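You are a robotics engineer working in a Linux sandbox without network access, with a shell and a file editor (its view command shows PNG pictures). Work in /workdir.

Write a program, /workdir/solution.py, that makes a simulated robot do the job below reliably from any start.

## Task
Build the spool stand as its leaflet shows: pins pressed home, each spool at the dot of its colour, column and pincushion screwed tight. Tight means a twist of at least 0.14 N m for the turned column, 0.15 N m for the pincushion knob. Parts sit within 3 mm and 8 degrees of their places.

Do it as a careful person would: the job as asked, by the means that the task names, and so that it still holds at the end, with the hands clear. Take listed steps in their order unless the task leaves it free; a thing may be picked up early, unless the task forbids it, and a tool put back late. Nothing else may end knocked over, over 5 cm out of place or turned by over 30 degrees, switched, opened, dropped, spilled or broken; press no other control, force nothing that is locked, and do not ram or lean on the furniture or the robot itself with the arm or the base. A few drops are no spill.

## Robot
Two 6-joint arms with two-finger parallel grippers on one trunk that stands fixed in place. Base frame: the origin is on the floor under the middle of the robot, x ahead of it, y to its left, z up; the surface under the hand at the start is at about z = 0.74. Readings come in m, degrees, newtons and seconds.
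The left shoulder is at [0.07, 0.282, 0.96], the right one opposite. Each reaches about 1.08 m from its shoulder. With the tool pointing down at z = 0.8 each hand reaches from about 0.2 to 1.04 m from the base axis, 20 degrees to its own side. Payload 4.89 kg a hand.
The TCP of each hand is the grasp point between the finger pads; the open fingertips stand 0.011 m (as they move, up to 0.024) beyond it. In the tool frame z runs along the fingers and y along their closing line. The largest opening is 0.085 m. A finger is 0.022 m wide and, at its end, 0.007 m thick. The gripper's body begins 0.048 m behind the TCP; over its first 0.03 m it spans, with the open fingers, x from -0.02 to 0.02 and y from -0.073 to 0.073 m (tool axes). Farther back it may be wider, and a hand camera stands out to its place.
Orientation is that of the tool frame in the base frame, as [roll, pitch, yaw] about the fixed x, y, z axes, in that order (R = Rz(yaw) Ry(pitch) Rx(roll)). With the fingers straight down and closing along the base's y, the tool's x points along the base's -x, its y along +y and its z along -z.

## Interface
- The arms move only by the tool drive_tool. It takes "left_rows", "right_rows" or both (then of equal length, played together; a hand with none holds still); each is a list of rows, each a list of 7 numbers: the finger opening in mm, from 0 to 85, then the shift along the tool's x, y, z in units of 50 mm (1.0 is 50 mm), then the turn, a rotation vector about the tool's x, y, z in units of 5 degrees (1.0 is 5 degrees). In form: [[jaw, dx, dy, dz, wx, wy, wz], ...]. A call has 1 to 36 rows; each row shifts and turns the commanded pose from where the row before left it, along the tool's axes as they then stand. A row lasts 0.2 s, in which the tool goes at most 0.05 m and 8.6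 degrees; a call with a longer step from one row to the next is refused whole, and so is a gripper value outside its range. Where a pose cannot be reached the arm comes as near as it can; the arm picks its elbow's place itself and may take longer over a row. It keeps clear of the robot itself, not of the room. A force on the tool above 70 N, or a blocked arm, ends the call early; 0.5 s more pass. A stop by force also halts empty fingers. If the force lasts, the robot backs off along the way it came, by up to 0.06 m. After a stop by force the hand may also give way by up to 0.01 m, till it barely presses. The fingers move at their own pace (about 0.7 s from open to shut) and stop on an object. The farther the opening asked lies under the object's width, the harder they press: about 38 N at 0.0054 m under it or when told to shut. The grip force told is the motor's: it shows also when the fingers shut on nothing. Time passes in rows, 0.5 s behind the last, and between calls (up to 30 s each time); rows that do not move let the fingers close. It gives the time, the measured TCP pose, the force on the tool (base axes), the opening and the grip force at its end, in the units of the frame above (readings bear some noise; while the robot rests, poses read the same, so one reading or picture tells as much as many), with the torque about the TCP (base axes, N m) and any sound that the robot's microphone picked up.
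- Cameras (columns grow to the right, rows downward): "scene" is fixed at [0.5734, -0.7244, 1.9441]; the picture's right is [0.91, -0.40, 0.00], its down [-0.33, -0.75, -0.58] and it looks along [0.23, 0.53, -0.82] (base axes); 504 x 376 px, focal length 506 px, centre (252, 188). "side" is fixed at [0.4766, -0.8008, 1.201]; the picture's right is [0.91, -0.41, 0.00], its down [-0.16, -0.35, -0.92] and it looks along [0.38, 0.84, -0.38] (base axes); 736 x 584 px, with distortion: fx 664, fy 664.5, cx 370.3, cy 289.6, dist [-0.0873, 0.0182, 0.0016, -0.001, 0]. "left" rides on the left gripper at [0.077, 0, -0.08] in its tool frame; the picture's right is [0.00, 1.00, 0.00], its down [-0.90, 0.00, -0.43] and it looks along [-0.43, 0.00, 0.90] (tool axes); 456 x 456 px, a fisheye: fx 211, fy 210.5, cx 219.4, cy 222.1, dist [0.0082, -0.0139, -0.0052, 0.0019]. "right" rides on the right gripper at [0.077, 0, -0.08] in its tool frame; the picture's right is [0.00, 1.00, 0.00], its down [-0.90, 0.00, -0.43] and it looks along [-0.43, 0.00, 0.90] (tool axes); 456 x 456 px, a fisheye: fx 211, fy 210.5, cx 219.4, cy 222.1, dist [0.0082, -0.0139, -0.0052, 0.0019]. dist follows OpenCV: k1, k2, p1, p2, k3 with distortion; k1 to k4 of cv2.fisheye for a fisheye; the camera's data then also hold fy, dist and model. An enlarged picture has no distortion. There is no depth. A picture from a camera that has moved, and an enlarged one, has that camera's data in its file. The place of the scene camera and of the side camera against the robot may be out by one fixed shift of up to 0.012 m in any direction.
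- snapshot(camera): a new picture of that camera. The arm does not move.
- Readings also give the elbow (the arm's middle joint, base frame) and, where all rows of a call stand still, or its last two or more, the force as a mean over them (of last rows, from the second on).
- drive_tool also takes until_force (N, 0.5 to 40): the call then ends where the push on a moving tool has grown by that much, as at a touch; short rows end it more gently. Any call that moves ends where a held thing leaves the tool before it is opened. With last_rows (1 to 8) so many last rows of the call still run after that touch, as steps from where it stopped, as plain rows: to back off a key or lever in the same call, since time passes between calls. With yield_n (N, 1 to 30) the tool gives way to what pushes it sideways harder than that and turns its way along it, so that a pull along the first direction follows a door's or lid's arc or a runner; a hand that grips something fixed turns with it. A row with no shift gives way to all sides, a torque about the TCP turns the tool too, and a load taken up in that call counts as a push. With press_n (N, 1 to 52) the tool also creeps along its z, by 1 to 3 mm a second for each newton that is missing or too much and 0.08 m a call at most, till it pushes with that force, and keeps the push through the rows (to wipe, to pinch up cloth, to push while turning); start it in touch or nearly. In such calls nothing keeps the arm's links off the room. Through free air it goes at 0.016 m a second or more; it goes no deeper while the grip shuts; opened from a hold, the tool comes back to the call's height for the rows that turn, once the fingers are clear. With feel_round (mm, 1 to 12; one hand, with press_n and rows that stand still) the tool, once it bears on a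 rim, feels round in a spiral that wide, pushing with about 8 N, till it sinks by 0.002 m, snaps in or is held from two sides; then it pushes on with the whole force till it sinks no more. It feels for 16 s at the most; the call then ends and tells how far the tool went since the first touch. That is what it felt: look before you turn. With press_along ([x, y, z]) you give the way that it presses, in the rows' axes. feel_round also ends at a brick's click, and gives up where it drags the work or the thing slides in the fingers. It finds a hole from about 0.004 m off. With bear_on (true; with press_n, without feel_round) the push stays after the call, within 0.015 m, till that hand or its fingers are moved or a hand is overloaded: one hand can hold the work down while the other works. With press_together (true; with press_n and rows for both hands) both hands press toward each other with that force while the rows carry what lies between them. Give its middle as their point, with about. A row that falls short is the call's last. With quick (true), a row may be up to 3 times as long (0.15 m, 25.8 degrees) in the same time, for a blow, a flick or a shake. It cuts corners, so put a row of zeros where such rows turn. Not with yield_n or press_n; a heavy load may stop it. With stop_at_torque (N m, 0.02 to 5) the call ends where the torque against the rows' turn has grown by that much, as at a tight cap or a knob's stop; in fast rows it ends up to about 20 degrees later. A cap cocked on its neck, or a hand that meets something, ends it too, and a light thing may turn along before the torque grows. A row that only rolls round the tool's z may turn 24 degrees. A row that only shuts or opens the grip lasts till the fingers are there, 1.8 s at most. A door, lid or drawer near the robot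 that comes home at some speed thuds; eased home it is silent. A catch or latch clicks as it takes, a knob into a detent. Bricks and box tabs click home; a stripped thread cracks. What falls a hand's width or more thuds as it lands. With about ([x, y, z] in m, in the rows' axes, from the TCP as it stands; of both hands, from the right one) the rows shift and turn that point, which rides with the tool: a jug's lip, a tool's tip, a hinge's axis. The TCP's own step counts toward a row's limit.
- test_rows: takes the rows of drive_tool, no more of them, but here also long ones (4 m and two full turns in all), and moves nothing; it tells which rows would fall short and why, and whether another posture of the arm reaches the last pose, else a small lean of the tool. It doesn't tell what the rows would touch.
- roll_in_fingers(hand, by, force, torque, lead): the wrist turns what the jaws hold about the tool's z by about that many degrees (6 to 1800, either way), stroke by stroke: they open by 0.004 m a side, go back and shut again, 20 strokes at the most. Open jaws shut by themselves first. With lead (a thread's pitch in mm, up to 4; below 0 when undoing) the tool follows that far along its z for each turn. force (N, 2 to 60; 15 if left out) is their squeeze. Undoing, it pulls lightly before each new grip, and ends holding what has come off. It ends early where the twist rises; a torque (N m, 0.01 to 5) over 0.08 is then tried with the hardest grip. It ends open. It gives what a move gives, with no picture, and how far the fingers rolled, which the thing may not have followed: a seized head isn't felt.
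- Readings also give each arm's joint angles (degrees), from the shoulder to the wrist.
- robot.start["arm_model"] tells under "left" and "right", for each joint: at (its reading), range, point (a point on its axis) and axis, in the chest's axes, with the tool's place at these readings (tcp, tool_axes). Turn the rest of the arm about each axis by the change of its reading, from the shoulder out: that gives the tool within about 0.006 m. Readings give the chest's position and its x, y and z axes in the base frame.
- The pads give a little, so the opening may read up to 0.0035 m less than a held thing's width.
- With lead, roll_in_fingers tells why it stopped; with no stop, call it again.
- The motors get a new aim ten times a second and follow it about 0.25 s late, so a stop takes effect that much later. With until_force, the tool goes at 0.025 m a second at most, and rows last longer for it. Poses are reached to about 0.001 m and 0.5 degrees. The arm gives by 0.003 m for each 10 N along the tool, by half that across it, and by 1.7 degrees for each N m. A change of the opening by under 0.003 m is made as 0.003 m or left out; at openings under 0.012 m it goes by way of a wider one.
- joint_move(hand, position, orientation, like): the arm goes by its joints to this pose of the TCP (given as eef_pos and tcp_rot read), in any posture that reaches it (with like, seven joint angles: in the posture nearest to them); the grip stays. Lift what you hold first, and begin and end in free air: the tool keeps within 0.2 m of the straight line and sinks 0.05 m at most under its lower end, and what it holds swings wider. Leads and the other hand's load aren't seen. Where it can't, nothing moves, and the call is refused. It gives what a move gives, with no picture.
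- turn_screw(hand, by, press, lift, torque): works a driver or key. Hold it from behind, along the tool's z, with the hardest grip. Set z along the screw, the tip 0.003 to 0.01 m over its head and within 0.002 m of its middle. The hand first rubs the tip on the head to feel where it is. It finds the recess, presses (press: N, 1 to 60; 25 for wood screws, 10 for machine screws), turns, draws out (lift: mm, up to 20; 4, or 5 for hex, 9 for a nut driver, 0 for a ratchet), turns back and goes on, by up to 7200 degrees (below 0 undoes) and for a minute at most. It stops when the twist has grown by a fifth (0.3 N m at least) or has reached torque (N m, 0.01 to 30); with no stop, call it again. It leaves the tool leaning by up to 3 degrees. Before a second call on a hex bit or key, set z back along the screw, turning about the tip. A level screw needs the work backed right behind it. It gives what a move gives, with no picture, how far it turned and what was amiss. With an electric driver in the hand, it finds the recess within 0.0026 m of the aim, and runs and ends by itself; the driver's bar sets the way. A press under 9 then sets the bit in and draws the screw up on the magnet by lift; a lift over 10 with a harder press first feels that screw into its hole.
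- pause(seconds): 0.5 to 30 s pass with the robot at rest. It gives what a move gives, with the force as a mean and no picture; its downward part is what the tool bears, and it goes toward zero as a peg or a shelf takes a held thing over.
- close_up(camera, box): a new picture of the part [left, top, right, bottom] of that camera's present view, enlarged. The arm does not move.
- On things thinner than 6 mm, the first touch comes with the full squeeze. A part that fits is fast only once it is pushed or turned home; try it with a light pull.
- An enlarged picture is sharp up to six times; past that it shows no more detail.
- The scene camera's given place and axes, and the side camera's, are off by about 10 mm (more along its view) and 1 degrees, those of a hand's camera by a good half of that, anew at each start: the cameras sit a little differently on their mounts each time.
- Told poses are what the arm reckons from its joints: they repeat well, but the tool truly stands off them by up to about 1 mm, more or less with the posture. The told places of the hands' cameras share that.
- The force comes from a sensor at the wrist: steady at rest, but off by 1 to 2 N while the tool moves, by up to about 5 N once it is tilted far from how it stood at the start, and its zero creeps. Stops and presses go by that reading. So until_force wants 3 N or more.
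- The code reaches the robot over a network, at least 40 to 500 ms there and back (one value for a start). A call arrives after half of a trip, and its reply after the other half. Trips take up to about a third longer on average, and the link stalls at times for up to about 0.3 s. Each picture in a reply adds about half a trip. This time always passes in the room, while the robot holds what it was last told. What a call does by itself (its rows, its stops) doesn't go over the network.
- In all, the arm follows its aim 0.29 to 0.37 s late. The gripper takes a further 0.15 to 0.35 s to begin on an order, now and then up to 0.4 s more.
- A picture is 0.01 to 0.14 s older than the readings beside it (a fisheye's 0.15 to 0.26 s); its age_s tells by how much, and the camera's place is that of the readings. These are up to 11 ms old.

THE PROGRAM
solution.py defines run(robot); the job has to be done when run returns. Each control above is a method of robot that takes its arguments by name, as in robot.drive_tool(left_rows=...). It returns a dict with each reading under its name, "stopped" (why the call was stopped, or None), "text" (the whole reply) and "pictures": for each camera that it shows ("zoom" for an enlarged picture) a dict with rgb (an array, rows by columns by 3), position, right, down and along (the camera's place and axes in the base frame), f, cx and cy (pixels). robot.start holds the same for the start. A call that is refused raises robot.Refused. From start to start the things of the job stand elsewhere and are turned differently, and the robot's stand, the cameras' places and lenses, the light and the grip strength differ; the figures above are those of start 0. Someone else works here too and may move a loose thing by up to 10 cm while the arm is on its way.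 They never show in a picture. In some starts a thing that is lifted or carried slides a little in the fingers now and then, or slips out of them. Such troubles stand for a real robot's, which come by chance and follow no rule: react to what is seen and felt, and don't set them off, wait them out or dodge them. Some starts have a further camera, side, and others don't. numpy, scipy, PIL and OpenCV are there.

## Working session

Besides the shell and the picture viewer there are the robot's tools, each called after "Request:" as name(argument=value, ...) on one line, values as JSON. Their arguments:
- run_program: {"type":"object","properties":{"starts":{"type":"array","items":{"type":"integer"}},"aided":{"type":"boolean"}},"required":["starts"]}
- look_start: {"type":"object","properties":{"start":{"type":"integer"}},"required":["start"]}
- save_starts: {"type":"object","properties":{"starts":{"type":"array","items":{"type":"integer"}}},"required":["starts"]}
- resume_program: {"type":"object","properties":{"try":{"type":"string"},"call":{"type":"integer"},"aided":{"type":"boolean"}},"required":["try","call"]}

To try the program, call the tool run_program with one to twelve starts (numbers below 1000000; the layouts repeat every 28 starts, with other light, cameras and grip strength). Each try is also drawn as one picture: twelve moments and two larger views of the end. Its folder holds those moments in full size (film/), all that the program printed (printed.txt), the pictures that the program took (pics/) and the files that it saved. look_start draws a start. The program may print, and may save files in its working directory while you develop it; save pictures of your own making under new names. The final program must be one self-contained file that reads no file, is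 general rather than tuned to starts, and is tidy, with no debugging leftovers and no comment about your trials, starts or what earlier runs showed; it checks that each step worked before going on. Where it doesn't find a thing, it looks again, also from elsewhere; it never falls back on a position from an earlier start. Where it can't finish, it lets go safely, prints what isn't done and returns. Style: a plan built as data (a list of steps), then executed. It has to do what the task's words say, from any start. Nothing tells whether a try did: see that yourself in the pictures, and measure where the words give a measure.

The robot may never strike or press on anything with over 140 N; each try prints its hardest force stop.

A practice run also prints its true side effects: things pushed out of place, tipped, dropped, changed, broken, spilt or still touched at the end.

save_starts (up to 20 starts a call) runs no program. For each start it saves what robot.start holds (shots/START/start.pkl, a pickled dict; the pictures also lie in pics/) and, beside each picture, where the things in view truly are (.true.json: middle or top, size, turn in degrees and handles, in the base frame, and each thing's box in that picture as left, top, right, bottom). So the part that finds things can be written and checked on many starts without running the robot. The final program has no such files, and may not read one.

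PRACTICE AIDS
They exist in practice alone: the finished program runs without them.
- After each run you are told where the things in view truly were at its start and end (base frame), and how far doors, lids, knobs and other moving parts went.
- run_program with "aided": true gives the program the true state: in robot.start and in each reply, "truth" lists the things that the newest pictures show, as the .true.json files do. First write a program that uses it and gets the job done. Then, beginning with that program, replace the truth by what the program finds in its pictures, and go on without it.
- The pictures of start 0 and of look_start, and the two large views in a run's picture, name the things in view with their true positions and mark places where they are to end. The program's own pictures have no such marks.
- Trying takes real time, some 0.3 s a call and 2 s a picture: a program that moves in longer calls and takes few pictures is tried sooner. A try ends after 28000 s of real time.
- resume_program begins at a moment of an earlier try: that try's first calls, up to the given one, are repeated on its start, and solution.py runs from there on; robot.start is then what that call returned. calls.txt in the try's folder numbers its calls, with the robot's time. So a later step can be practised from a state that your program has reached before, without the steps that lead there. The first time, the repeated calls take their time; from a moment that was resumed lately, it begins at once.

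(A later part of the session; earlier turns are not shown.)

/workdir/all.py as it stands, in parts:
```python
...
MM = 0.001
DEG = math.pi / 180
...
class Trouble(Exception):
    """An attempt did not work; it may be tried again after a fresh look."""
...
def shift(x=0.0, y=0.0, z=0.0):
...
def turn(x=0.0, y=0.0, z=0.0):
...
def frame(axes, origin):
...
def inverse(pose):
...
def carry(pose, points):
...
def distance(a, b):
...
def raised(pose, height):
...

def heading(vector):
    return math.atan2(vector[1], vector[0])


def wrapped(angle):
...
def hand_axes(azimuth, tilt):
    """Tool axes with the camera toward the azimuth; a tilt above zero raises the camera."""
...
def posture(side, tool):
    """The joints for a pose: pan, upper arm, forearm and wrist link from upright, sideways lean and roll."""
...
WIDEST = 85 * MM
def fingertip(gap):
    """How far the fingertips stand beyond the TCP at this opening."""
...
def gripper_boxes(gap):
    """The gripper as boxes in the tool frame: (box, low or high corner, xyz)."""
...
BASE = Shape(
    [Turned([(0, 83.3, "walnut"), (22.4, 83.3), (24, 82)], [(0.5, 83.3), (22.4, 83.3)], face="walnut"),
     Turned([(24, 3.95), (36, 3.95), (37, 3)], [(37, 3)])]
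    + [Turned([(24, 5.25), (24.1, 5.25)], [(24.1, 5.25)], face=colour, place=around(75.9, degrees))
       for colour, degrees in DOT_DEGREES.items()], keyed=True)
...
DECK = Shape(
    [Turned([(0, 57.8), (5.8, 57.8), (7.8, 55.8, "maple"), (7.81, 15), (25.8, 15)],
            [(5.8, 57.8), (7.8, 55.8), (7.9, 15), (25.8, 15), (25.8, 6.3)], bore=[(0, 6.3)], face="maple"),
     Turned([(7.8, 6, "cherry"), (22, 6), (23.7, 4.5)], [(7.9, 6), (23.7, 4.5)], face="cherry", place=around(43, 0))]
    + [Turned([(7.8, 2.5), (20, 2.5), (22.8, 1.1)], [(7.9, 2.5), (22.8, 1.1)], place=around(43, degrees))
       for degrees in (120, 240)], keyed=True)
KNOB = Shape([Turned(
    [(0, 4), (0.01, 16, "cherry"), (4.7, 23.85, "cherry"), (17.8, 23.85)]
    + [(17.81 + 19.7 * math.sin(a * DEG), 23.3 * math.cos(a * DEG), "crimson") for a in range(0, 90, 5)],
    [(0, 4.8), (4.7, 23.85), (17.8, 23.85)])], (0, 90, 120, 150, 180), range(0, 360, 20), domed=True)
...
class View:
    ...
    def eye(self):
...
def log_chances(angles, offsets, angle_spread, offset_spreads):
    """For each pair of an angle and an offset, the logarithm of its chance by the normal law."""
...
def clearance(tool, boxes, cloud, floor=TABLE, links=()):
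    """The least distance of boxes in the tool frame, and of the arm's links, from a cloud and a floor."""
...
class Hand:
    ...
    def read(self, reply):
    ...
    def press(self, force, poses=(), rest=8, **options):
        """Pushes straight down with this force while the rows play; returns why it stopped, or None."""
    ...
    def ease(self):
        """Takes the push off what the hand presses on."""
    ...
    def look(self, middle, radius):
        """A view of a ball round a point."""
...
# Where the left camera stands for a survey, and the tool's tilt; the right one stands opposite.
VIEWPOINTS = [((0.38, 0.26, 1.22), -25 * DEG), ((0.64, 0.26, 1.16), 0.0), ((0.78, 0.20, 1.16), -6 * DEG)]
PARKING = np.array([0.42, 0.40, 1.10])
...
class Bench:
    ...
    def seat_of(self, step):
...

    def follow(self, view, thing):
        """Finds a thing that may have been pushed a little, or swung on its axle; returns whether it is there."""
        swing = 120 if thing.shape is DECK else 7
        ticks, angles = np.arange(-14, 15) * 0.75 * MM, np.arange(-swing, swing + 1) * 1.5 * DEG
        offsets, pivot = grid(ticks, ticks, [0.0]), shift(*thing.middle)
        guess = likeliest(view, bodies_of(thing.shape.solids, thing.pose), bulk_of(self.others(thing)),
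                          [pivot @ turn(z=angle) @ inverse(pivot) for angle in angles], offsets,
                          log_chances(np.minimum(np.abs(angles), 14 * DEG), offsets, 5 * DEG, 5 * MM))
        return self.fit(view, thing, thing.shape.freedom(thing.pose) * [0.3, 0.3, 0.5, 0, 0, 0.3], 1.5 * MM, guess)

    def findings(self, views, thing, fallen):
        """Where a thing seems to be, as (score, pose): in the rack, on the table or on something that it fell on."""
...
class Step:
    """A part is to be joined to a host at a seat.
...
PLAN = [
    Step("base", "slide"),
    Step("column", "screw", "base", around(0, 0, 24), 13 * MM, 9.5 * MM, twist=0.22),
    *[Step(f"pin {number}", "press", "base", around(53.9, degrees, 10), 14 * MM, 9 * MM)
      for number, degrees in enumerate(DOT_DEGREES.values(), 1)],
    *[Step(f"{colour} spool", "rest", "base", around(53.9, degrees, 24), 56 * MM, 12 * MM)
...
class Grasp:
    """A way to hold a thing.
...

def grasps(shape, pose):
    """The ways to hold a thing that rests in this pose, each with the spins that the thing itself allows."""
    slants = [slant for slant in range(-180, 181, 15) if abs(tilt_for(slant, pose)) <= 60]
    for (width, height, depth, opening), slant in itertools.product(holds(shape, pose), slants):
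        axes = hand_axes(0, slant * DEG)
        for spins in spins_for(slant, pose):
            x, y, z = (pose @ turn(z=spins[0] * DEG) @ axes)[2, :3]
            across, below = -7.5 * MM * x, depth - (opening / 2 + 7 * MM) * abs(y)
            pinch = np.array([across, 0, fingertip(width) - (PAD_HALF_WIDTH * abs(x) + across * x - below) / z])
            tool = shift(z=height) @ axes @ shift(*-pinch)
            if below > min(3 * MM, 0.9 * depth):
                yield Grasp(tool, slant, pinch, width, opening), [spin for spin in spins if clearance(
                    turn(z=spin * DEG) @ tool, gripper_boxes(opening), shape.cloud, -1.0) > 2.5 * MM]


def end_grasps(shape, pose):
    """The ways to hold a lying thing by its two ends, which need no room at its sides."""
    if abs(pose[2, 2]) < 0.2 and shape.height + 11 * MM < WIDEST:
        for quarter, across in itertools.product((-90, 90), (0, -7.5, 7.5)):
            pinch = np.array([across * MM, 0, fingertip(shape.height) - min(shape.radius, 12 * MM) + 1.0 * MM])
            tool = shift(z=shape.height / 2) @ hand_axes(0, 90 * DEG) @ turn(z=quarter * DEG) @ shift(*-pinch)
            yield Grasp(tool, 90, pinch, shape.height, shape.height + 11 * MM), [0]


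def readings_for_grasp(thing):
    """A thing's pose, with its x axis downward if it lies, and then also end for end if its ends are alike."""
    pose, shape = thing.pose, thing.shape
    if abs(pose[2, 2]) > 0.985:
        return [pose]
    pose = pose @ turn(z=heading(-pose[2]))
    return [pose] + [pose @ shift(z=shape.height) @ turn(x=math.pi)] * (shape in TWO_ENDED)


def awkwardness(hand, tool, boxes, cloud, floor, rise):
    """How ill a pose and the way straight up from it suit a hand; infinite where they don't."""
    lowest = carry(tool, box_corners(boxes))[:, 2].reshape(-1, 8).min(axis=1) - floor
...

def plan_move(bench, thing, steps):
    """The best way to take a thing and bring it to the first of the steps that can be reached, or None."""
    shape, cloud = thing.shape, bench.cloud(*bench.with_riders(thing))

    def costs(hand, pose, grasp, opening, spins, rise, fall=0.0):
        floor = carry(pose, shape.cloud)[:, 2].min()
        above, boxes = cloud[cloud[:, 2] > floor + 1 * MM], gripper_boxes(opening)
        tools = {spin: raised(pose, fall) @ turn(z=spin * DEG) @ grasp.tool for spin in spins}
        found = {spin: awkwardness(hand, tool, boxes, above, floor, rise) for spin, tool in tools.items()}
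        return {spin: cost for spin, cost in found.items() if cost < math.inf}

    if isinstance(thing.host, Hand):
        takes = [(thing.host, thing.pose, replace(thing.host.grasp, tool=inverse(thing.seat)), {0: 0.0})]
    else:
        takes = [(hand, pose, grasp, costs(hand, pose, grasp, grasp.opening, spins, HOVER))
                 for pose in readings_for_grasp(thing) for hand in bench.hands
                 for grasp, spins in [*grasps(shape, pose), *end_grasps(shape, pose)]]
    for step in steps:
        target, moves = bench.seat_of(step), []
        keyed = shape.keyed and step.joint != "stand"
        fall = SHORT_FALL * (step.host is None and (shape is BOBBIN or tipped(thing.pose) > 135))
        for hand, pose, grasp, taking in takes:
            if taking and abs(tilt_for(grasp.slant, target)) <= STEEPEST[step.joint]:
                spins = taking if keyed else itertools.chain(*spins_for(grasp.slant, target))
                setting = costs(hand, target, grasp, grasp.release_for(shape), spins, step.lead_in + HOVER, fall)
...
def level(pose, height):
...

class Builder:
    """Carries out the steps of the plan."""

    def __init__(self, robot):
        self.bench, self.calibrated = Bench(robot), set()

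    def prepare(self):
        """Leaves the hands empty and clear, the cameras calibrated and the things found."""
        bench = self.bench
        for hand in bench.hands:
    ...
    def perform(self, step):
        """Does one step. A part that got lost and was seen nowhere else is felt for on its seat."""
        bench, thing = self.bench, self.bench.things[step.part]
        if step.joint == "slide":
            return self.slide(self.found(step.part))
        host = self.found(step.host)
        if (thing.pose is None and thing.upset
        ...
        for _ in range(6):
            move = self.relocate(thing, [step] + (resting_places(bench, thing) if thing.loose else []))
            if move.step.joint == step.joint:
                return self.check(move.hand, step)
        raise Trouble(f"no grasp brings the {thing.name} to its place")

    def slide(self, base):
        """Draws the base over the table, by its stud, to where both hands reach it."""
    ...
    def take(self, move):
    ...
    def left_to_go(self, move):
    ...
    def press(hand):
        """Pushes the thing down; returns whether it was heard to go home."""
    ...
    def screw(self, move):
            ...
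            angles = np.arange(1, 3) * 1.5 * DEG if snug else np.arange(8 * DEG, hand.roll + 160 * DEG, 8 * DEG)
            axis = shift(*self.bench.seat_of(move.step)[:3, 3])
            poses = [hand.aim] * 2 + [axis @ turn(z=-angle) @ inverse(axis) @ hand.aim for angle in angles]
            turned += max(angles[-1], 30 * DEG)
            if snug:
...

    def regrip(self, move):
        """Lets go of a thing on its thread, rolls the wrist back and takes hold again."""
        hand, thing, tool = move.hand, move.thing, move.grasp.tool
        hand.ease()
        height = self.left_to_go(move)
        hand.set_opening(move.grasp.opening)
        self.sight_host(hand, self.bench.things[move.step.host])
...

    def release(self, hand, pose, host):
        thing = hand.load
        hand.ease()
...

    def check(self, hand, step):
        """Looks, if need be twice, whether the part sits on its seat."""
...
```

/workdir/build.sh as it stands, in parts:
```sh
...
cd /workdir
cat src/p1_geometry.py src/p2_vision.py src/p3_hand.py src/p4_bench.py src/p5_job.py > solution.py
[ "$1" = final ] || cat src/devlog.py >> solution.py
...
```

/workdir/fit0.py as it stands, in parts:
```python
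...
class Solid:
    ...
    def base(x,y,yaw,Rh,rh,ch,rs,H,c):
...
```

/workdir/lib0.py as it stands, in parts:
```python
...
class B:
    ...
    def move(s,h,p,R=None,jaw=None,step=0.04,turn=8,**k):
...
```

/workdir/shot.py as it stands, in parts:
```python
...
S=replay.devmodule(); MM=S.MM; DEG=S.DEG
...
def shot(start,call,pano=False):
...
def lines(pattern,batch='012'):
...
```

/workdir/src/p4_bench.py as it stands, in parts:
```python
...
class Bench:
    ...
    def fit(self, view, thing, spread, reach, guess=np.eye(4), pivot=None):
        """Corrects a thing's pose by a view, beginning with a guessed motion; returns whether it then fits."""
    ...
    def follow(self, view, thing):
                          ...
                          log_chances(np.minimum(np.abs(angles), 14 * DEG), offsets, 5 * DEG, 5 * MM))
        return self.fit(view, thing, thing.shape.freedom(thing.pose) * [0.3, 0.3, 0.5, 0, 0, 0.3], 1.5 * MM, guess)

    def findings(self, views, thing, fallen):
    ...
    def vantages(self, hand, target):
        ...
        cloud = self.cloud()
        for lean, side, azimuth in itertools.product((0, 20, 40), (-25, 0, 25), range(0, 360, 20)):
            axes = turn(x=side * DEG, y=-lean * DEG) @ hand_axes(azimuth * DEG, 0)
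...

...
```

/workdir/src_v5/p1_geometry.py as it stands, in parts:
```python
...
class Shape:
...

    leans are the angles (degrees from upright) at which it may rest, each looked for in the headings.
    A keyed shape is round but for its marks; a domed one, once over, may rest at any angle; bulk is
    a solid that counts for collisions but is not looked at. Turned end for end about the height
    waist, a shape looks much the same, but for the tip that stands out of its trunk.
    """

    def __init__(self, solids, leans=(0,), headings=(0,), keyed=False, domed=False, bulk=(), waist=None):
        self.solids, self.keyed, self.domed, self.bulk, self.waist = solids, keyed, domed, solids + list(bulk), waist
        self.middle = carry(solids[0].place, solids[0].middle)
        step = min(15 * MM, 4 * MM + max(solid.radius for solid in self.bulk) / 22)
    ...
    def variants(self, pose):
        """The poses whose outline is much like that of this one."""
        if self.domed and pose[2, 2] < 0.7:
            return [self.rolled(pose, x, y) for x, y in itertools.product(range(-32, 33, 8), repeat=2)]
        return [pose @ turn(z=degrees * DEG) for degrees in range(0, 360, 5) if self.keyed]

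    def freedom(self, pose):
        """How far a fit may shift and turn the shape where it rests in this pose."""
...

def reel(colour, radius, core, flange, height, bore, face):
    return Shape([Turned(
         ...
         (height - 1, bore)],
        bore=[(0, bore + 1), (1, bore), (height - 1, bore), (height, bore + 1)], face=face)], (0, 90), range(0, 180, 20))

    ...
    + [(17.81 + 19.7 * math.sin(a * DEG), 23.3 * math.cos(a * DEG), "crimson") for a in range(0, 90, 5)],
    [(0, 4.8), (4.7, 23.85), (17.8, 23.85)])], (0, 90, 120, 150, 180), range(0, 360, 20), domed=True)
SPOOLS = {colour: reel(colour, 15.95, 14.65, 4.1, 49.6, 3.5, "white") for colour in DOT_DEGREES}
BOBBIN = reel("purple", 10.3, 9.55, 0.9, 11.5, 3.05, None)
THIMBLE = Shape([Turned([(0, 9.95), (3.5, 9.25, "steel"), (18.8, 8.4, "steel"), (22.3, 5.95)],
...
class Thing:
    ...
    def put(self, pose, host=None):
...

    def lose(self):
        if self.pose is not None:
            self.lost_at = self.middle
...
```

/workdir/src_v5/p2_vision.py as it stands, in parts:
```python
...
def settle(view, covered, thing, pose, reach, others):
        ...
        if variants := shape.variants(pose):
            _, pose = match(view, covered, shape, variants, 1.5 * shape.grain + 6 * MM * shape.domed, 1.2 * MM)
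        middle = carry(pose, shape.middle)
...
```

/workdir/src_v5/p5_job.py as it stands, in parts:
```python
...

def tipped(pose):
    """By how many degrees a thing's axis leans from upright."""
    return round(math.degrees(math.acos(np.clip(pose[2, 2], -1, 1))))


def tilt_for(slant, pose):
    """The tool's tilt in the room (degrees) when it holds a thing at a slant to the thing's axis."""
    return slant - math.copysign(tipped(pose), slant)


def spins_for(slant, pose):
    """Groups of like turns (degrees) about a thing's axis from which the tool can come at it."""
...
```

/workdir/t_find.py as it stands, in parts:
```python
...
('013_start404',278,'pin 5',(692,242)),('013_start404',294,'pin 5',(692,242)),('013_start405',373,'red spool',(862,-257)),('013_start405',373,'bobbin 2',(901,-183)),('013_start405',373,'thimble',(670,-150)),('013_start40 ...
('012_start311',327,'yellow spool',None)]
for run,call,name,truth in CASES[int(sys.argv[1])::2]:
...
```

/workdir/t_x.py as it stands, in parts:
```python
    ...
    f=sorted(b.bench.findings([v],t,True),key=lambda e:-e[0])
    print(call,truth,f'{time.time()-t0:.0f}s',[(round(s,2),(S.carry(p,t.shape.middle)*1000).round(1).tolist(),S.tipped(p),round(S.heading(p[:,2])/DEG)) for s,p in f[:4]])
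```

```bash
cd /workdir && python - <<'EOF'
def sub(f,a,b):
    s=open(f).read(); assert s.count(a)==1,(f,a,s.count(a)); open(f,'w').write(s.replace(a,b))
sub('src/p4_bench.py','''    def follow(self, view, thing):
        """Finds a thing that may have been pushed a little, or swung on its axle; returns whether it is there."""
        swing = 120 if thing.shape is DECK else 7
        ticks, angles = np.arange(-14, 15) * 0.75 * MM, np.arange(-swing, swing + 1) * 1.5 * DEG
''','''    def follow(self, view, thing, swing=10.5):
        """Finds a thing that may have been pushed a little and turned by so many degrees; returns whether it is there."""
        ticks, angles = np.arange(-14, 15) * 0.75 * MM, np.arange(-swing, swing + 1, 1.5) * DEG
''')
sub('src/p4_bench.py','np.minimum(np.abs(angles), 14 * DEG)','np.minimum(np.abs(angles), 10 * DEG)')
sub('src/p4_bench.py','''VIEWPOINTS = [((0.38, 0.26, 1.22), -25 * DEG), ((0.64, 0.26, 1.16), 0.0), ((0.78, 0.20, 1.16), -6 * DEG)]''',
'''VIEWPOINTS = [((0.38, 0.26, 1.22), -25 * DEG), ((0.64, 0.26, 1.16), 0.0), ((0.78, 0.20, 1.16), -6 * DEG),
              ((0.44, 0.26, 1.16), 0.0)]''')
sub('src/p5_job.py','''        """Lets go of a thing on its thread, rolls the wrist back and takes hold again."""
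        hand, thing, tool = move.hand, move.thing, move.grasp.tool
        hand.ease()
        height = self.left_to_go(move)
''','''        """Lets go of a thing on its thread, rolls the wrist back and takes hold again, higher if the pads have crept."""
        hand, thing, tool = move.hand, move.thing, move.grasp.tool
        hand.ease()
        height = max(0.0, self.left_to_go(move))
''')
sub('src/p5_job.py','''            if move.step.joint == step.joint:
                return self.check(move.hand, step)
''','''            if move.step.joint == step.joint:
                if step.joint == "screw" and host.shape is DECK:
                    self.align(move.hand, step)
                return self.check(move.hand, step)
''')
sub('src/p5_job.py','''            axis = shift(*self.bench.seat_of(move.step)[:3, 3])
            poses = [hand.aim] * 2 + [axis @ turn(z=-angle) @ inverse(axis) @ hand.aim for angle in angles]
''','''            poses = swung(hand.aim, self.bench.seat_of(move.step), [0, 0, *-angles])
''')
sub('src/p5_job.py','''class Builder:
''','''def swung(pose, axle, angles):
    """A pose as it is turned by each of the angles about the upright through another."""
    axis = shift(*axle[:3, 3])
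    return [axis @ turn(z=angle) @ inverse(axis) @ pose for angle in angles]


class Builder:
''')
sub('src/p5_job.py','''    def release(self, hand, pose, host):
''','''    def align(self, hand, step):
        """Makes sure that the knob has not drawn the deck round; else slackens it and turns the deck back."""
        bench = self.bench
        knob, deck = bench.things[step.part], bench.things[step.host]
        view = hand.look(deck.middle, BASE.radius + 10 * MM)
        bench.follow(view, deck.host)
        bench.follow(view, deck, swing=180)
        error = heading(deck.seat[:, 0])
        if abs(error) > 7.2 * DEG:
            back = np.clip(2 * DEG - error, -60 * DEG, 60 * DEG)
            self.swivel(plan_move(bench, knob, [step]), 60 * DEG, 8)
            self.swivel(plan_move(bench, deck, [Step("deck", "rest", "base", deck.seat @ turn(z=back))], post_grasps), back, 1)
            raise Trouble(f"the deck stood {error / DEG:.0f} degrees off")

    def swivel(self, move, angle, push):
        """Takes hold of a part of the stand and turns it about the column, bearing down with the push."""
        if move is None:
            raise Trouble("no grasp turns the deck back")
        hand, thing, host = move.hand, move.thing, move.thing.host
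        self.take(move)
        pose = thing.pose
        try:
            hand.press(push, swung(hand.aim, pose, np.linspace(0, angle, 30)), rest=2)
        finally:
            if hand.load:
                self.release(hand, frame(level(thing.pose, 0)[:3, :3], pose[:3, 3]), host)

    def release(self, hand, pose, host):
''')
sub('src/p5_job.py','''def end_grasps(shape, pose):
    """The ways to hold a lying thing by its two ends, which need no room at its sides."""
    if abs(pose[2, 2]) < 0.2 and shape.height + 11 * MM < WIDEST:
        for quarter, across in itertools.product((-90, 90), (0, -7.5, 7.5)):
            pinch = np.array([across * MM, 0, fingertip(shape.height) - min(shape.radius, 12 * MM) + 1.0 * MM])
            tool = shift(z=shape.height / 2) @ hand_axes(0, 90 * DEG) @ turn(z=quarter * DEG) @ shift(*-pinch)
            yield Grasp(tool, 90, pinch, shape.height, shape.height + 11 * MM), [0]
''','''def end_grasps(shape, pose):
    """The ways to hold a lying thing by its two ends, which need no room at its sides."""
    if abs(pose[2, 2]) < 0.2 and shape.height + 11 * MM < WIDEST:
        for quarter, across in itertools.product((-90, 90), (0, -7.5, 7.5)):
            pinch = np.array([across * MM, 0, fingertip(shape.height) - min(shape.radius, 12 * MM) + 1.0 * MM])
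            tool = shift(z=shape.height / 2) @ hand_axes(0, 90 * DEG) @ turn(z=quarter * DEG) @ shift(*-pinch)
            yield Grasp(tool, 90, pinch, shape.height, shape.height + 11 * MM), range(-45, 46, 15)


def all_grasps(shape, pose):
    return [*side_grasps(shape, pose), *end_grasps(shape, pose)]


def post_grasps(shape, _):
    """The ways to hold the deck by its thimble post, with the fingers clear of the knob."""
    for azimuth, across in ((0, -6 * MM), (math.pi, 6 * MM)):
        pinch = np.array([across, 0, fingertip(12 * MM) - 6 * MM])
        tool = raised(shape.solids[1].place, 18 * MM) @ hand_axes(azimuth, 0) @ shift(*-pinch)
        yield Grasp(tool, 0, pinch, 12 * MM, 26 * MM), [0]
''')
sub('src/p5_job.py','def grasps(shape, pose):','def side_grasps(shape, pose):')
sub('src/p5_job.py','def plan_move(bench, thing, steps):','def plan_move(bench, thing, steps, grasps=all_grasps):')
sub('src/p5_job.py','''                 for pose in readings_for_grasp(thing) for hand in bench.hands
                 for grasp, spins in [*grasps(shape, pose), *end_grasps(shape, pose)]]''','''                 for pose in readings_for_grasp(thing) for hand in bench.hands for grasp, spins in grasps(shape, pose)]''')
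sub('src/p4_bench.py','''[pivot @ turn(z=angle) @ inverse(pivot) for angle in angles], offsets,
                          log_chances(np.min''','''swung(np.eye(4), pivot, angles), offsets,
                          log_chances(np.min''')
s=open('src/p5_job.py').read()
a=s.index('def swung'); b=s.index('class Builder:')
fn=s[a:b]; open('src/p5_job.py','w').write(s[:a]+s[b:])
sub('src/p1_geometry.py','def heading(vector):',fn+'def heading(vector):')
EOF
grep -n "grasps(" *.py | grep -v "^all.py\|^solution" | head
cat > t_al.py <<'EOF'
from shot import *
after={(r,c-1) for bt in ('012','013','017') for r,c,q in lines(r'fit knob share',bt)}
cases=[e for bt in ('012','013','017') for e in lines(r'fit deck share ([\d.]+).* yaw (-?[\d.]+) est (-?[\d.]+)',bt) if e[:2] in after]
_r=S.refine; SH=[]
def r(*a,**k):
    o=_r(*a,**k); SH.append(o[1]); return o
S.refine=r
for run,call,q in cases[int(sys.argv[1])::2]:
    b,h,v=shot(run,call); bench=b.bench; base,deck=bench.things['base'],bench.things['deck']; y0=S.heading(base.pose[:,0]); p0=base.pose; log=[]
    def swivel(m,a,p):
        tool=m.pose@m.grasp.tool; knob=bench.things['knob']
        room=[S.clearance(tool,S.gripper_boxes(g),S.carry(knob.pose,S.KNOB.cloud),0) for g in (.012,.026,.044)]
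        log.append(f"{m.thing.name} {m.hand.name} {a/DEG:.0f} roll {S.posture(m.hand.side,tool)[5]/DEG:.0f} room {np.round(np.array(room)*1000,1)} tip {S.carry(tool,[0,0,S.fingertip(.012)])[2]:.4f}")
    b.swivel=swivel
    try: b.align(h,S.PLAN[13]); res='ok'
    except S.Trouble as e: res=str(e)
    by=[float(m[1]) for r_,c,m in BASES if r_==run and c<call][-1] if (BASES:=list(lines(r'fit base.* yaw (-?[\d.]+) est',run[:3]))) else 0
    print(run,f'shares {SH[-2]:.2f} {SH[-1]:.2f} base turned {S.wrapped(S.heading(base.pose[:,0])-y0)/DEG:.1f} moved {S.distance(p0,base.pose)*1000:.1f} rel {S.heading(deck.seat[:,0])/DEG:.1f} truth {float(q[2])-by}',res,log,flush=True)
EOF
export OMP_NUM_THREADS=1; (timeout 560 python t_al.py 0 > tmp/sw0.txt 2>&1 & timeout 560 python t_al.py 1 > tmp/sw1.txt 2>&1; wait); cat tmp/sw[01].txt
```

```text
t_hand.py:6:        for g,_ in S.grasps(shape,pose):
012_start300 shares 1.00 0.78 base turned -1.5 moved 4.1 rel -0.6 truth -2.0 ok []
012_start302 shares 0.97 0.83 base turned 0.1 moved 3.9 rel 2.5 truth 2.0 ok []
012_start304 shares 0.94 0.83 base turned -0.5 moved 2.0 rel -1.5 truth -2.0 ok []
012_start306 shares 0.88 0.76 base turned -0.3 moved 2.6 rel 2.7 truth 3.0 ok []
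012_start308 shares 0.97 0.83 base turned 0.0 moved 4.0 rel -1.1 truth -1.0 ok []
013_start400 shares 0.93 0.84 base turned -0.1 moved 0.9 rel -1.4 truth -2.0 ok []
013_start403 shares 0.98 0.83 base turned -0.6 moved 1.1 rel 2.6 truth 2.0 ok []
013_start407 shares 0.97 0.84 base turned -0.5 moved 2.0 rel -1.5 truth -3.0 ok []
013_start410 shares 0.97 0.77 base turned -0.6 moved 1.7 rel -5.2 truth -5.0 ok []
017_start509 shares 0.93 0.85 base turned -1.0 moved 5.9 rel 2.7 truth 2.0 ok []
017_start511 shares 0.88 0.82 base turned -0.1 moved 2.3 rel 2.1 truth 2.0 ok []
017_start525 shares 0.91 0.81 base turned 0.4 moved 2.1 rel 57.8 truth 58.0 the deck stood 58 degrees off ['knob left 60 roll -2 room [0. 0. 0.] tip 0.9083', 'deck left -56 roll 91 room [ 7.4  9.5 14.4] tip 0.8910']
017_start529 shares 0.88 0.85 base turned -0.3 moved 0.7 rel 29.8 truth 29.0 the deck stood 30 degrees off ['knob right 60 roll -6 room [0. 0. 0.] tip 0.9082', 'deck right -28 roll 51 room [ 7.3  9.4 14.4] tip 0.8910']
017_start531 shares 0.98 0.85 base turned -0.5 moved 1.6 rel -0.5 truth -1.0 ok []
012_start301 shares 0.94 0.78 base turned -0.1 moved 2.9 rel -1.6 truth -2.0 ok []
012_start303 shares 0.95 0.84 base turned -0.8 moved 2.6 rel 2.2 truth 2.0 ok []
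012_start305 shares 0.87 0.81 base turned -0.4 moved 2.8 rel 0.7 truth 0.0 ok []
012_start307 shares 0.95 0.80 base turned -1.0 moved 2.2 rel -3.2 truth -4.0 ok []
012_start310 shares 0.95 0.79 base turned -0.6 moved 1.2 rel 1.8 truth 1.0 ok []
013_start402 shares 0.87 0.81 base turned -0.1 moved 0.8 rel -0.1 truth 0.0 ok []
013_start406 shares 0.97 0.79 base turned -0.6 moved 2.4 rel 2.6 truth 2.0 ok []
013_start409 shares 1.00 0.83 base turned -0.1 moved 2.8 rel 0.4 truth 0.0 ok []
013_start411 shares 0.89 0.83 base turned 0.2 moved 0.8 rel -3.0 truth -3.0 ok []
017_start510 shares 0.94 0.85 base turned -0.4 moved 1.7 rel 3.4 truth 3.0 ok []
017_start524 shares 0.98 0.81 base turned -1.8 moved 6.3 rel 2.0 truth 0.0 ok []
017_start528 shares 0.96 0.79 base turned -0.2 moved 1.4 rel 3.0 truth 3.0 ok []
017_start530 shares 0.97 0.80 base turned -0.4 moved 1.8 rel 1.1 truth 0.0 ok []
```

```bash
cd /workdir && W=170 ./lg 017_start524 0 9999 | grep -E "fit deck share|fit base|STEP" | sed -n '/STEP deck/,$p' | head -24
```

```text
[338 828s] STEP deck
[349 859s] fit base share 0.85 moved [-0.2 -0. 0.2] turned [0. 0. 0.2] at [640.6 129.8 752.2] truth-est [-0.6 0.2 -0.7] yaw 9.0 est -81.0
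[358 881s] fit base share 0.84 moved [ 0.3 -0.3 0.2] turned [ 0. 0. -0.] at [641. 129.5 752.4] truth-est [-1. 0.5 -0.9] yaw 9.0 est -81.0
[359 881s] fit deck share 0.84 moved [-0.2 0.1 -0.9] turned [-0. -0.2 -0. ] at [640.8 129.6 892.3] truth-est [ 0.2 -0.6 -0.3] yaw 12.0 est -77.5
[359 881s] STEP knob
[368 905s] fit deck share 0.80 moved [ 0.2 -0.5 -0.5] turned [0. 0. 0.] at [641.1 129.1 892.8] truth-est [-0.1 -0.1 -0.8] yaw 12.0 est -77.5
[378 928s] fit deck share 0.73 moved [-0.2 -0.4 -0.5] turned [ 0. 0. -0.] at [640.8 128.7 892.3] truth-est [ 0.2 0.3 -0.3] yaw 12.0 est -77.5
[386 952s] fit deck share 0.82 moved [ 0.1 -0.5 -0.2] turned [ 0. 0. -0.] at [640.9 128.2 892.1] truth-est [ 0.1 0.8 -0.1] yaw 12.0 est -77.5
[394 977s] fit deck share 0.77 moved [ 0.3 -0.5 -0.2] turned [0. 0. 0.1] at [641.2 127.7 892. ] truth-est [-0.2 0.3 0. ] yaw 13.0 est -77.5
[402 1001s] fit deck share 0.78 moved [-0.3 -0.2 -0.1] turned [0. 0. 0.1] at [640.9 127.4 891.8] truth-est [0.1 0.6 0.2] yaw 12.0 est -77.4
[411 1025s] fit deck share 0.78 moved [-0.1 -0.4 0.1] turned [ 0. 0. -0.] at [640.8 127. 891.9] truth-est [ 0.2 -0. 0.1] yaw 12.0 est -77.5
[419 1054s] fit deck share 0.79 moved [ 0.1 -1.1 -0.1] turned [ 0. 0. -0.1] at [640.9 125.9 891.8] truth-est [0.1 0.1 0.2] yaw 12.0 est -77.6
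[428 1078s] fit deck share 0.79 moved [ 0.5 -3. 0. ] turned [ 0. 0. -2.] at [641.4 122.9 891.8] truth-est [0.6 0.1 0.2] yaw 10.0 est -79.6
[441 1110s] fit deck share 0.85 moved [ 0.8 -0.2 0.2] turned [ 0. 0. -1.3] at [642.2 122.6 892. ] truth-est [-0.2 0.4 -0. ] yaw 9.0 est -80.9
[442 1110s] STEP bobbin 1
[451 1132s] fit deck share 0.76 moved [-0.4 -0.1 -0.1] turned [ 0. 0. -0.1] at [641.9 122.6 891.9] truth-est [0.1 0.4 0.1] yaw 9.0 est -80.9
[457 1144s] fit deck share 0.74 moved [-0.6 -0.5 -0.1] turned [0. 0. 0.1] at [641.2 122.1 891.8] truth-est [0.8 0.9 0.2] yaw 9.0 est -80.9
[458 1144s] STEP bobbin 2
[487 1188s] fit base share 0.79 moved [ 0.6 -7.1 0.2] turned [ 0. 0. -2.] at [641.6 122.4 752.5] truth-est [ 0.4 0.6 -1. ] yaw 7.0 est -83.0
[490 1202s] STEP bobbin 2
[499 1222s] fit deck share 0.74 moved [1. 7.7 0. ] turned [0. 0. 2.] at [642.7 122.6 891.9] truth-est [-0.7 0.4 0.1] yaw 9.0 est -80.8
[505 1234s] fit deck share 0.75 moved [-0.6 -0. 0. ] turned [ 0. 0. -0.2] at [642.1 122.6 892. ] truth-est [-0.1 0.4 0. ] yaw 9.0 est -81.1
[506 1234s] STEP thimble
[517 1263s] fit deck share 0.75 moved [-0.1 0.5 -0.1] turned [0. 0. 0.] at [642. 123.1 891.9] truth-est [-0. -0.1 0.1] yaw 9.0 est -81.1
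```

```bash
cd /workdir && python - <<'EOF'
def sub(f,a,b):
    s=open(f).read(); assert s.count(a)==1,(f,a,s.count(a)); open(f,'w').write(s.replace(a,b))
sub('src/p4_bench.py','''        return self.fit(view, thing, thing.shape.freedom(thing.pose) * [0.3, 0.3, 0.5, 0, 0, 0.3], 1.5 * MM, guess)
''','''        found = self.fit(view, thing, thing.shape.freedom(thing.pose) * [0.3, 0.3, 0.5, 0, 0, 0.3], 1.5 * MM, guess)
        if thing.host:
            thing.centre_host()
        return found
''')
sub('src/p1_geometry.py','''    def lose(self):
''','''    def centre_host(self):
        """Draws the host, on whose axle the thing sits, in under it."""
        pose, host = self.pose, self.host
        host.put(shift(*(pose - host.pose)[:2, 3]) @ host.pose)
        self.put(pose, host)

    def lose(self):
''')
sub('src/p1_geometry.py','''    leans are the angles (degrees from upright) at which it may rest, each looked for in the headings.
    A keyed shape is round but for its marks; a domed one, once over, may rest at any angle; bulk is
    a solid that counts for collisions but is not looked at. Turned end for end about the height
    waist, a shape looks much the same, but for the tip that stands out of its trunk.
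    """

    def __init__(self, solids, leans=(0,), headings=(0,), keyed=False, domed=False, bulk=(), waist=None):
        self.solids, self.keyed, self.domed, self.bulk, self.waist = solids, keyed, domed, solids + list(bulk), waist
''','''    leans are the angles (degrees from upright) at which it may rest, each looked for in the headings.
    A keyed shape is round but for its marks; bulk is a solid that counts for collisions but is not
    looked at. Turned end for end about the height waist, a shape looks much the same, but for the
    tip that stands out of its trunk.
    """

    def __init__(self, solids, leans=(0,), headings=(0,), keyed=False, bulk=(), waist=None):
        self.solids, self.keyed, self.bulk, self.waist = solids, keyed, solids + list(bulk), waist
''')
sub('src/p1_geometry.py','''        if self.domed and pose[2, 2] < 0.7:
            return [self.rolled''','''        if askew(pose):
            return [self.rolled''')
sub('src/p1_geometry.py','''        if self.domed and pose[2, 2] < 0.7:
            return np.array''','''        if askew(pose):
            return np.array''')
sub('src/p1_geometry.py','''range(0, 360, 20), domed=True)''','''range(0, 360, 20))''')
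sub('src/p1_geometry.py','''def heading(vector):''','''def tipped(pose):
    """By how many degrees a thing's axis leans from upright."""
    return round(math.degrees(math.acos(np.clip(pose[2, 2], -1, 1))))


def askew(pose):
    """Whether a thing neither stands nor lies, but is propped up or rests on a curved face."""
    return 3 < tipped(pose) % 90 < 87


def heading(vector):''')
sub('src/p5_job.py','''def tipped(pose):
    """By how many degrees a thing's axis leans from upright."""
    return round(math.degrees(math.acos(np.clip(pose[2, 2], -1, 1))))


''','')
sub('src/p2_vision.py','6 * MM * shape.domed','6 * MM * askew(pose)')
sub('src/p1_geometry.py','''def reel(colour, radius, core, flange, height, bore, face):''','''def reel(colour, radius, core, flange, height, bore, face, leans):''')
sub('src/p1_geometry.py','''face=face)], (0, 90), range(0, 180, 20))''','''face=face)], leans, range(0, 360, 20))''')
sub('src/p1_geometry.py','''3.5, "white") for''','''3.5, "white", (0, 90, 55)) for''')
sub('src/p1_geometry.py','''3.05, None)''','''3.05, None, (0, 90))''')
EOF
grep -n "domed" src/*.py
python - <<'EOF'
s=open('/workdir/t_find.py').read()
s=s.replace("('012_start311',327,'yellow spool',None)]","('012_start311',327,'yellow spool',None),('017_start526',365,'yellow spool',(776,-171)),('017_start526',388,'yellow spool',(776,-171)),('017_start527',317,'red spool',(1131,-105))]")
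open('/workdir/t_find.py','w').write(s)
EOF
ls runs/017_start526 | grep -E "^v0(3[5-9]|40)"; export OMP_NUM_THREADS=1; (timeout 560 python t_find.py 0 > tmp/sw0.txt 2>&1 & timeout 560 python t_find.py 1 > tmp/sw1.txt 2>&1; wait); cat tmp/sw[01].txt
```

```text
v0357_pano.jpg
v0366_fit_base.jpg
v0366_pano.jpg
v0368_set_yellowspool.jpg
v0370_set_yellowspool.jpg
v0372_set_thimble.jpg
v0380_pano.jpg
v0388_pano.jpg
v0390_set_yellowspool.jpg
v0398_pano.jpg
v0406_pano.jpg
v0408_set_yellowspool.jpg
400 102 thimble (865, 22) 18s 0.52 [864, 23, 750] 90 OK | 0.50 [419, -461, 750] 90 | 0.49 [1261, -639, 750] 90 | 0.48 [840, 13, 751] 180
400 134 thimble (865, 22) 15s 0.61 [866, 21, 750] 90 OK | 0.44 [738, -73, 750] 90 | 0.40 [1012, -278, 750] 90 | 0.39 [1080, 25, 750] 90
400 639 thimble (865, 22) 16s 0.52 [865, 23, 750] 90 OK | 0.52 [1252, -615, 750] 90 | 0.49 [543, -683, 750] 90 | 0.46 [840, 12, 751] 180
400 278 bobbin 2 None 1s 
401 497 knob (895, -267) 14s 0.75 [896, -268, 760] 149 OK
401 418 pink spool (743, -82) 7s 0.72 [745, -80, 756] 90 OK
402 357 green spool (621, 66) 7s 0.68 [622, 65, 756] 90 OK
403 437 pink spool (646, -142) 6s 0.76 [647, -142, 756] 90 OK
404 278 pin 5 (692, 242) 2s 0.37 [1004, 418, 751] 90 | 0.37 [733, -696, 743] 90
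405 373 red spool (862, -257) 7s 0.68 [860, -259, 756] 90 OK | 0.51 [822, -263, 768] 45
405 373 thimble (670, -150) 14s 0.50 [669, -153, 751] 0 OK | 0.44 [1259, -413, 750] 90 | 0.43 [1260, -467, 750] 90 | 0.42 [1011, 116, 750] 90
311 327 yellow spool None 3s 
526 388 yellow spool (776, -171) 4s 0.66 [776, -174, 768] 44 OK
400 118 thimble (865, 22) 12s 0.45 [743, 78, 750] 90 | 0.44 [1002, -306, 750] 90 | 0.41 [1013, -237, 750] 90 | 0.39 [845, 8, 751] 180
400 620 thimble (865, 22) 19s 0.54 [864, 23, 750] 90 OK | 0.52 [1250, -623, 750] 90 | 0.44 [1016, -166, 750] 90 | 0.42 [453, 444, 750] 90
400 278 pin 3 (752, -34) 3s 0.66 [753, -34, 743] 90 OK
401 481 knob (895, -267) 30s 0.64 [895, -264, 762] 123 OK
401 513 knob (895, -267) 8s 0.77 [895, -267, 758] 158 OK
402 295 red spool (931, -302) 8s 0.78 [931, -303, 756] 90 OK | 0.38 [908, -301, 768] 47
403 175 column (610, -182) 6s 0.71 [612, -182, 815] 0 OK | 0.48 [713, 21, 780] 90 | 0.42 [736, -36, 780] 90 | 0.37 [669, -162, 755] 90
403 626 thimble (868, -123) 13s 0.46 [869, -124, 751] 0 OK | 0.40 [1263, -375, 751] 180 | 0.40 [1262, -415, 750] 90 | 0.40 [450, -611, 750] 90
404 294 pin 5 (692, 242) 2s 0.45 [695, 241, 743] 90 OK | 0.30 [1020, 418, 751] 90
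405 373 bobbin 2 (901, -183) 1s 
408 288 pin 4 None 2s 0.55 [820, 46, 743] 90
526 357 yellow spool (776, -171) 6s 0.89 [760, -110, 768] 26 | 0.47 [775, -172, 768] 50 OK
527 317 red spool (1131, -105) 7s 0.53 [1131, -102, 756] 90 OK
```

```bash
cd /workdir && cat > t_close.py <<'EOF'
from shot import *
seen=set(); cases=[]
for bt in ('013','015','016','017'):
    prev=None
    for r,c,q in lines(r'recognise (\w+ spool|knob) (\S+) ?(.*)',bt):
        for cc in (c,):
            name=q[1]
            if glob.glob(f"runs/{r}/v{cc:04d}_set_{name.replace(' ','')}.jpg") and (r,cc,name) not in seen and (r[-3:]!='526' or cc<420): seen.add((r,cc,name)); cases.append((r,cc,name,q[3]))
for run,call,name,res in cases[int(sys.argv[1])::2]:
    try: b,h,v=shot(run,call)
    except Exception as e: print(run,call,'no state'); continue
    t=b.bench.things[name]; t.lose(); t0=time.time()
    f=sorted(b.bench.findings([v],t,True),key=lambda e:-e[0])
    print(run,call,name,f'{time.time()-t0:.0f}s',' | '.join(f"{s:.2f} {(S.carry(p,t.shape.middle)*1000).round().astype(int).tolist()} {S.tipped(p)}" for s,p in f[:4]),'<<',res[-45:],flush=True)
EOF
export OMP_NUM_THREADS=1; (timeout 560 python t_close.py 0 > tmp/sw0.txt 2>&1 & timeout 560 python t_close.py 1 > tmp/sw1.txt 2>&1; wait); cat tmp/sw[01].txt
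```

```text
015_start401 484 knob 5s 0.78 [896, -267, 759] 154 | 0.77 [896, -267, 759] 153 | 0.77 [896, -267, 759] 153 | 0.77 [896, -267, 759] 154 << ] tipped 180 truth-est [2.1 2.  1. ] tilt 154
015_start401 540 knob 4s 0.64 [608, -181, 760] 123 | 0.63 [608, -181, 760] 123 | 0.63 [608, -181, 760] 123 | 0.49 [607, -181, 763] 90 << ped 90 truth-est [-14.2  -4.5  -3.6] tilt 122
015_start401 582 knob 4s 0.65 [608, -181, 760] 123 | 0.63 [608, -181, 760] 123 | 0.63 [608, -181, 760] 123 | 0.47 [607, -181, 763] 90 << ped 90 truth-est [-14.2  -4.6  -3.9] tilt 122
015_start401 624 knob 5s 0.64 [608, -181, 760] 123 | 0.64 [608, -181, 760] 123 | 0.64 [608, -181, 760] 123 | 0.64 [608, -181, 760] 123 << ped 90 truth-est [-14.1  -4.   -3.9] tilt 122
017_start509 322 yellow spool 1s 0.65 [747, -190, 765] 0 | 0.65 [747, -190, 765] 0 << 90.5  764.5] tipped 0 truth-est [0.1 0.5 0.5]
017_start510 320 green spool 1s 0.68 [787, -338, 765] 0 | 0.68 [787, -338, 765] 0 << 38.4  764.9] tipped 0 truth-est [0.8 0.4 0.1]
017_start511 431 pink spool 1s 0.61 [699, -53, 789] 0 | 0.57 [711, -45, 794] 36 << .6 789.3] tipped 0 truth-est [-0.4 -0.4 -0.3]
017_start526 370 yellow spool 2s 0.59 [776, -173, 768] 44 | 0.58 [776, -173, 768] 44 | 0.29 [782, -172, 756] 90 | 0.27 [778, -153, 765] 0 << 
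017_start526 408 yellow spool 2s 0.64 [775, -172, 768] 52 | 0.63 [775, -172, 768] 52 | 0.31 [781, -176, 756] 90 | 0.26 [782, -165, 765] 0 << 
017_start527 319 red spool 2s 0.73 [1131, -105, 759] 89 | 0.68 [1133, -106, 754] 90 | 0.66 [1133, -106, 754] 90 | 0.56 [1131, -107, 760] 81 <<  tipped 90 truth-est [-0.6  0.3 -0.7] tilt 90
017_start529 330 red spool 1s 0.73 [826, -292, 765] 0 | 0.73 [826, -292, 765] 0 << 6  764.6] tipped 0 truth-est [ 0.5 -0.4  0.4]
017_start531 367 pink spool 2s 0.77 [753, -128, 765] 0 | 0.69 [763, -123, 769] 33 | 0.68 [762, -122, 770] 34 << 8  764.8] tipped 0 truth-est [-0.  -0.2  0.2]
015_start401 505 knob 5s 0.77 [896, -267, 759] 154 | 0.77 [896, -267, 759] 153 | 0.75 [896, -267, 759] 154 | 0.69 [896, -270, 760] 148 << ] tipped 180 truth-est [2.2 1.8 0.9] tilt 154
015_start401 561 knob 4s 0.64 [608, -181, 760] 123 | 0.64 [608, -181, 760] 123 | 0.64 [608, -181, 760] 123 | 0.49 [607, -181, 763] 90 << ped 90 truth-est [-14.6  -4.4  -3.9] tilt 122
015_start401 603 knob 4s 0.64 [608, -181, 760] 123 | 0.64 [608, -181, 760] 123 | 0.64 [608, -181, 760] 123 | 0.64 [608, -181, 760] 123 << ped 90 truth-est [-14.2  -4.2  -3.9] tilt 122
016_start401 484 knob 5s 0.79 [896, -267, 759] 154 | 0.79 [896, -267, 759] 153 | 0.78 [896, -267, 759] 155 | 0.72 [896, -270, 760] 149 << ipped 154 truth-est [-0.7 -0.2 -0.4] tilt 154
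017_start509 385 blue spool 2s 0.62 [847, -28, 756] 90 | 0.49 [844, -27, 759] 98 | 0.29 [851, -29, 765] 0 <<  tipped 90 truth-est [ 0.4 -0.   0.4] tilt 90
017_start510 417 knob 5s 0.73 [833, -83, 759] 0 | 0.73 [833, -83, 759] 0 | 0.39 [833, -83, 755] 147 | 0.38 [833, -83, 755] 147 << -83.4 758.7] tipped 0 truth-est [0.9 0.4 0.3]
017_start525 406 red spool 2s 0.71 [660, -205, 755] 90 | 0.66 [660, -205, 756] 92 | 0.47 [657, -205, 756] 90 | 0.46 [658, -202, 761] 73 <<  tipped 90 truth-est [-1.1  0.1  0.6] tilt 90
017_start526 390 yellow spool 2s 0.70 [775, -172, 767] 52 | 0.64 [776, -173, 767] 44 | 0.31 [778, -157, 765] 0 | 0.28 [781, -156, 765] 0 << 
017_start527 89 yellow spool 2s 0.74 [648, 109, 764] 0 | 0.74 [648, 109, 764] 0 | 0.74 [658, 114, 768] 29 | 0.62 [659, 119, 768] 40 << .  764.4] tipped 0 truth-est [-0.3 -1.   0.6]
017_start528 475 pink spool 2s 0.64 [813, -283, 756] 90 | 0.63 [813, -283, 756] 89 | 0.60 [813, -283, 757] 90 | 0.57 [813, -283, 756] 89 <<  tipped 90 truth-est [-0.1  0.6 -0.6] tilt 90
017_start529 465 knob 4s 0.66 [883, -328, 759] 0 | 0.66 [883, -328, 759] 0 | 0.35 [877, -325, 760] 158 | 0.35 [878, -325, 759] 159 << 9  758.8] tipped 0 truth-est [ 0.1 -0.1  0.2]
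017_start531 447 knob 3s 0.69 [804, -48, 759] 0 | 0.69 [804, -48, 759] 0 | 0.40 [804, -48, 756] 147 | 0.39 [805, -50, 756] 148 << .9 758.7] tipped 0 truth-est [-0.3 -0.1  0.3]
```

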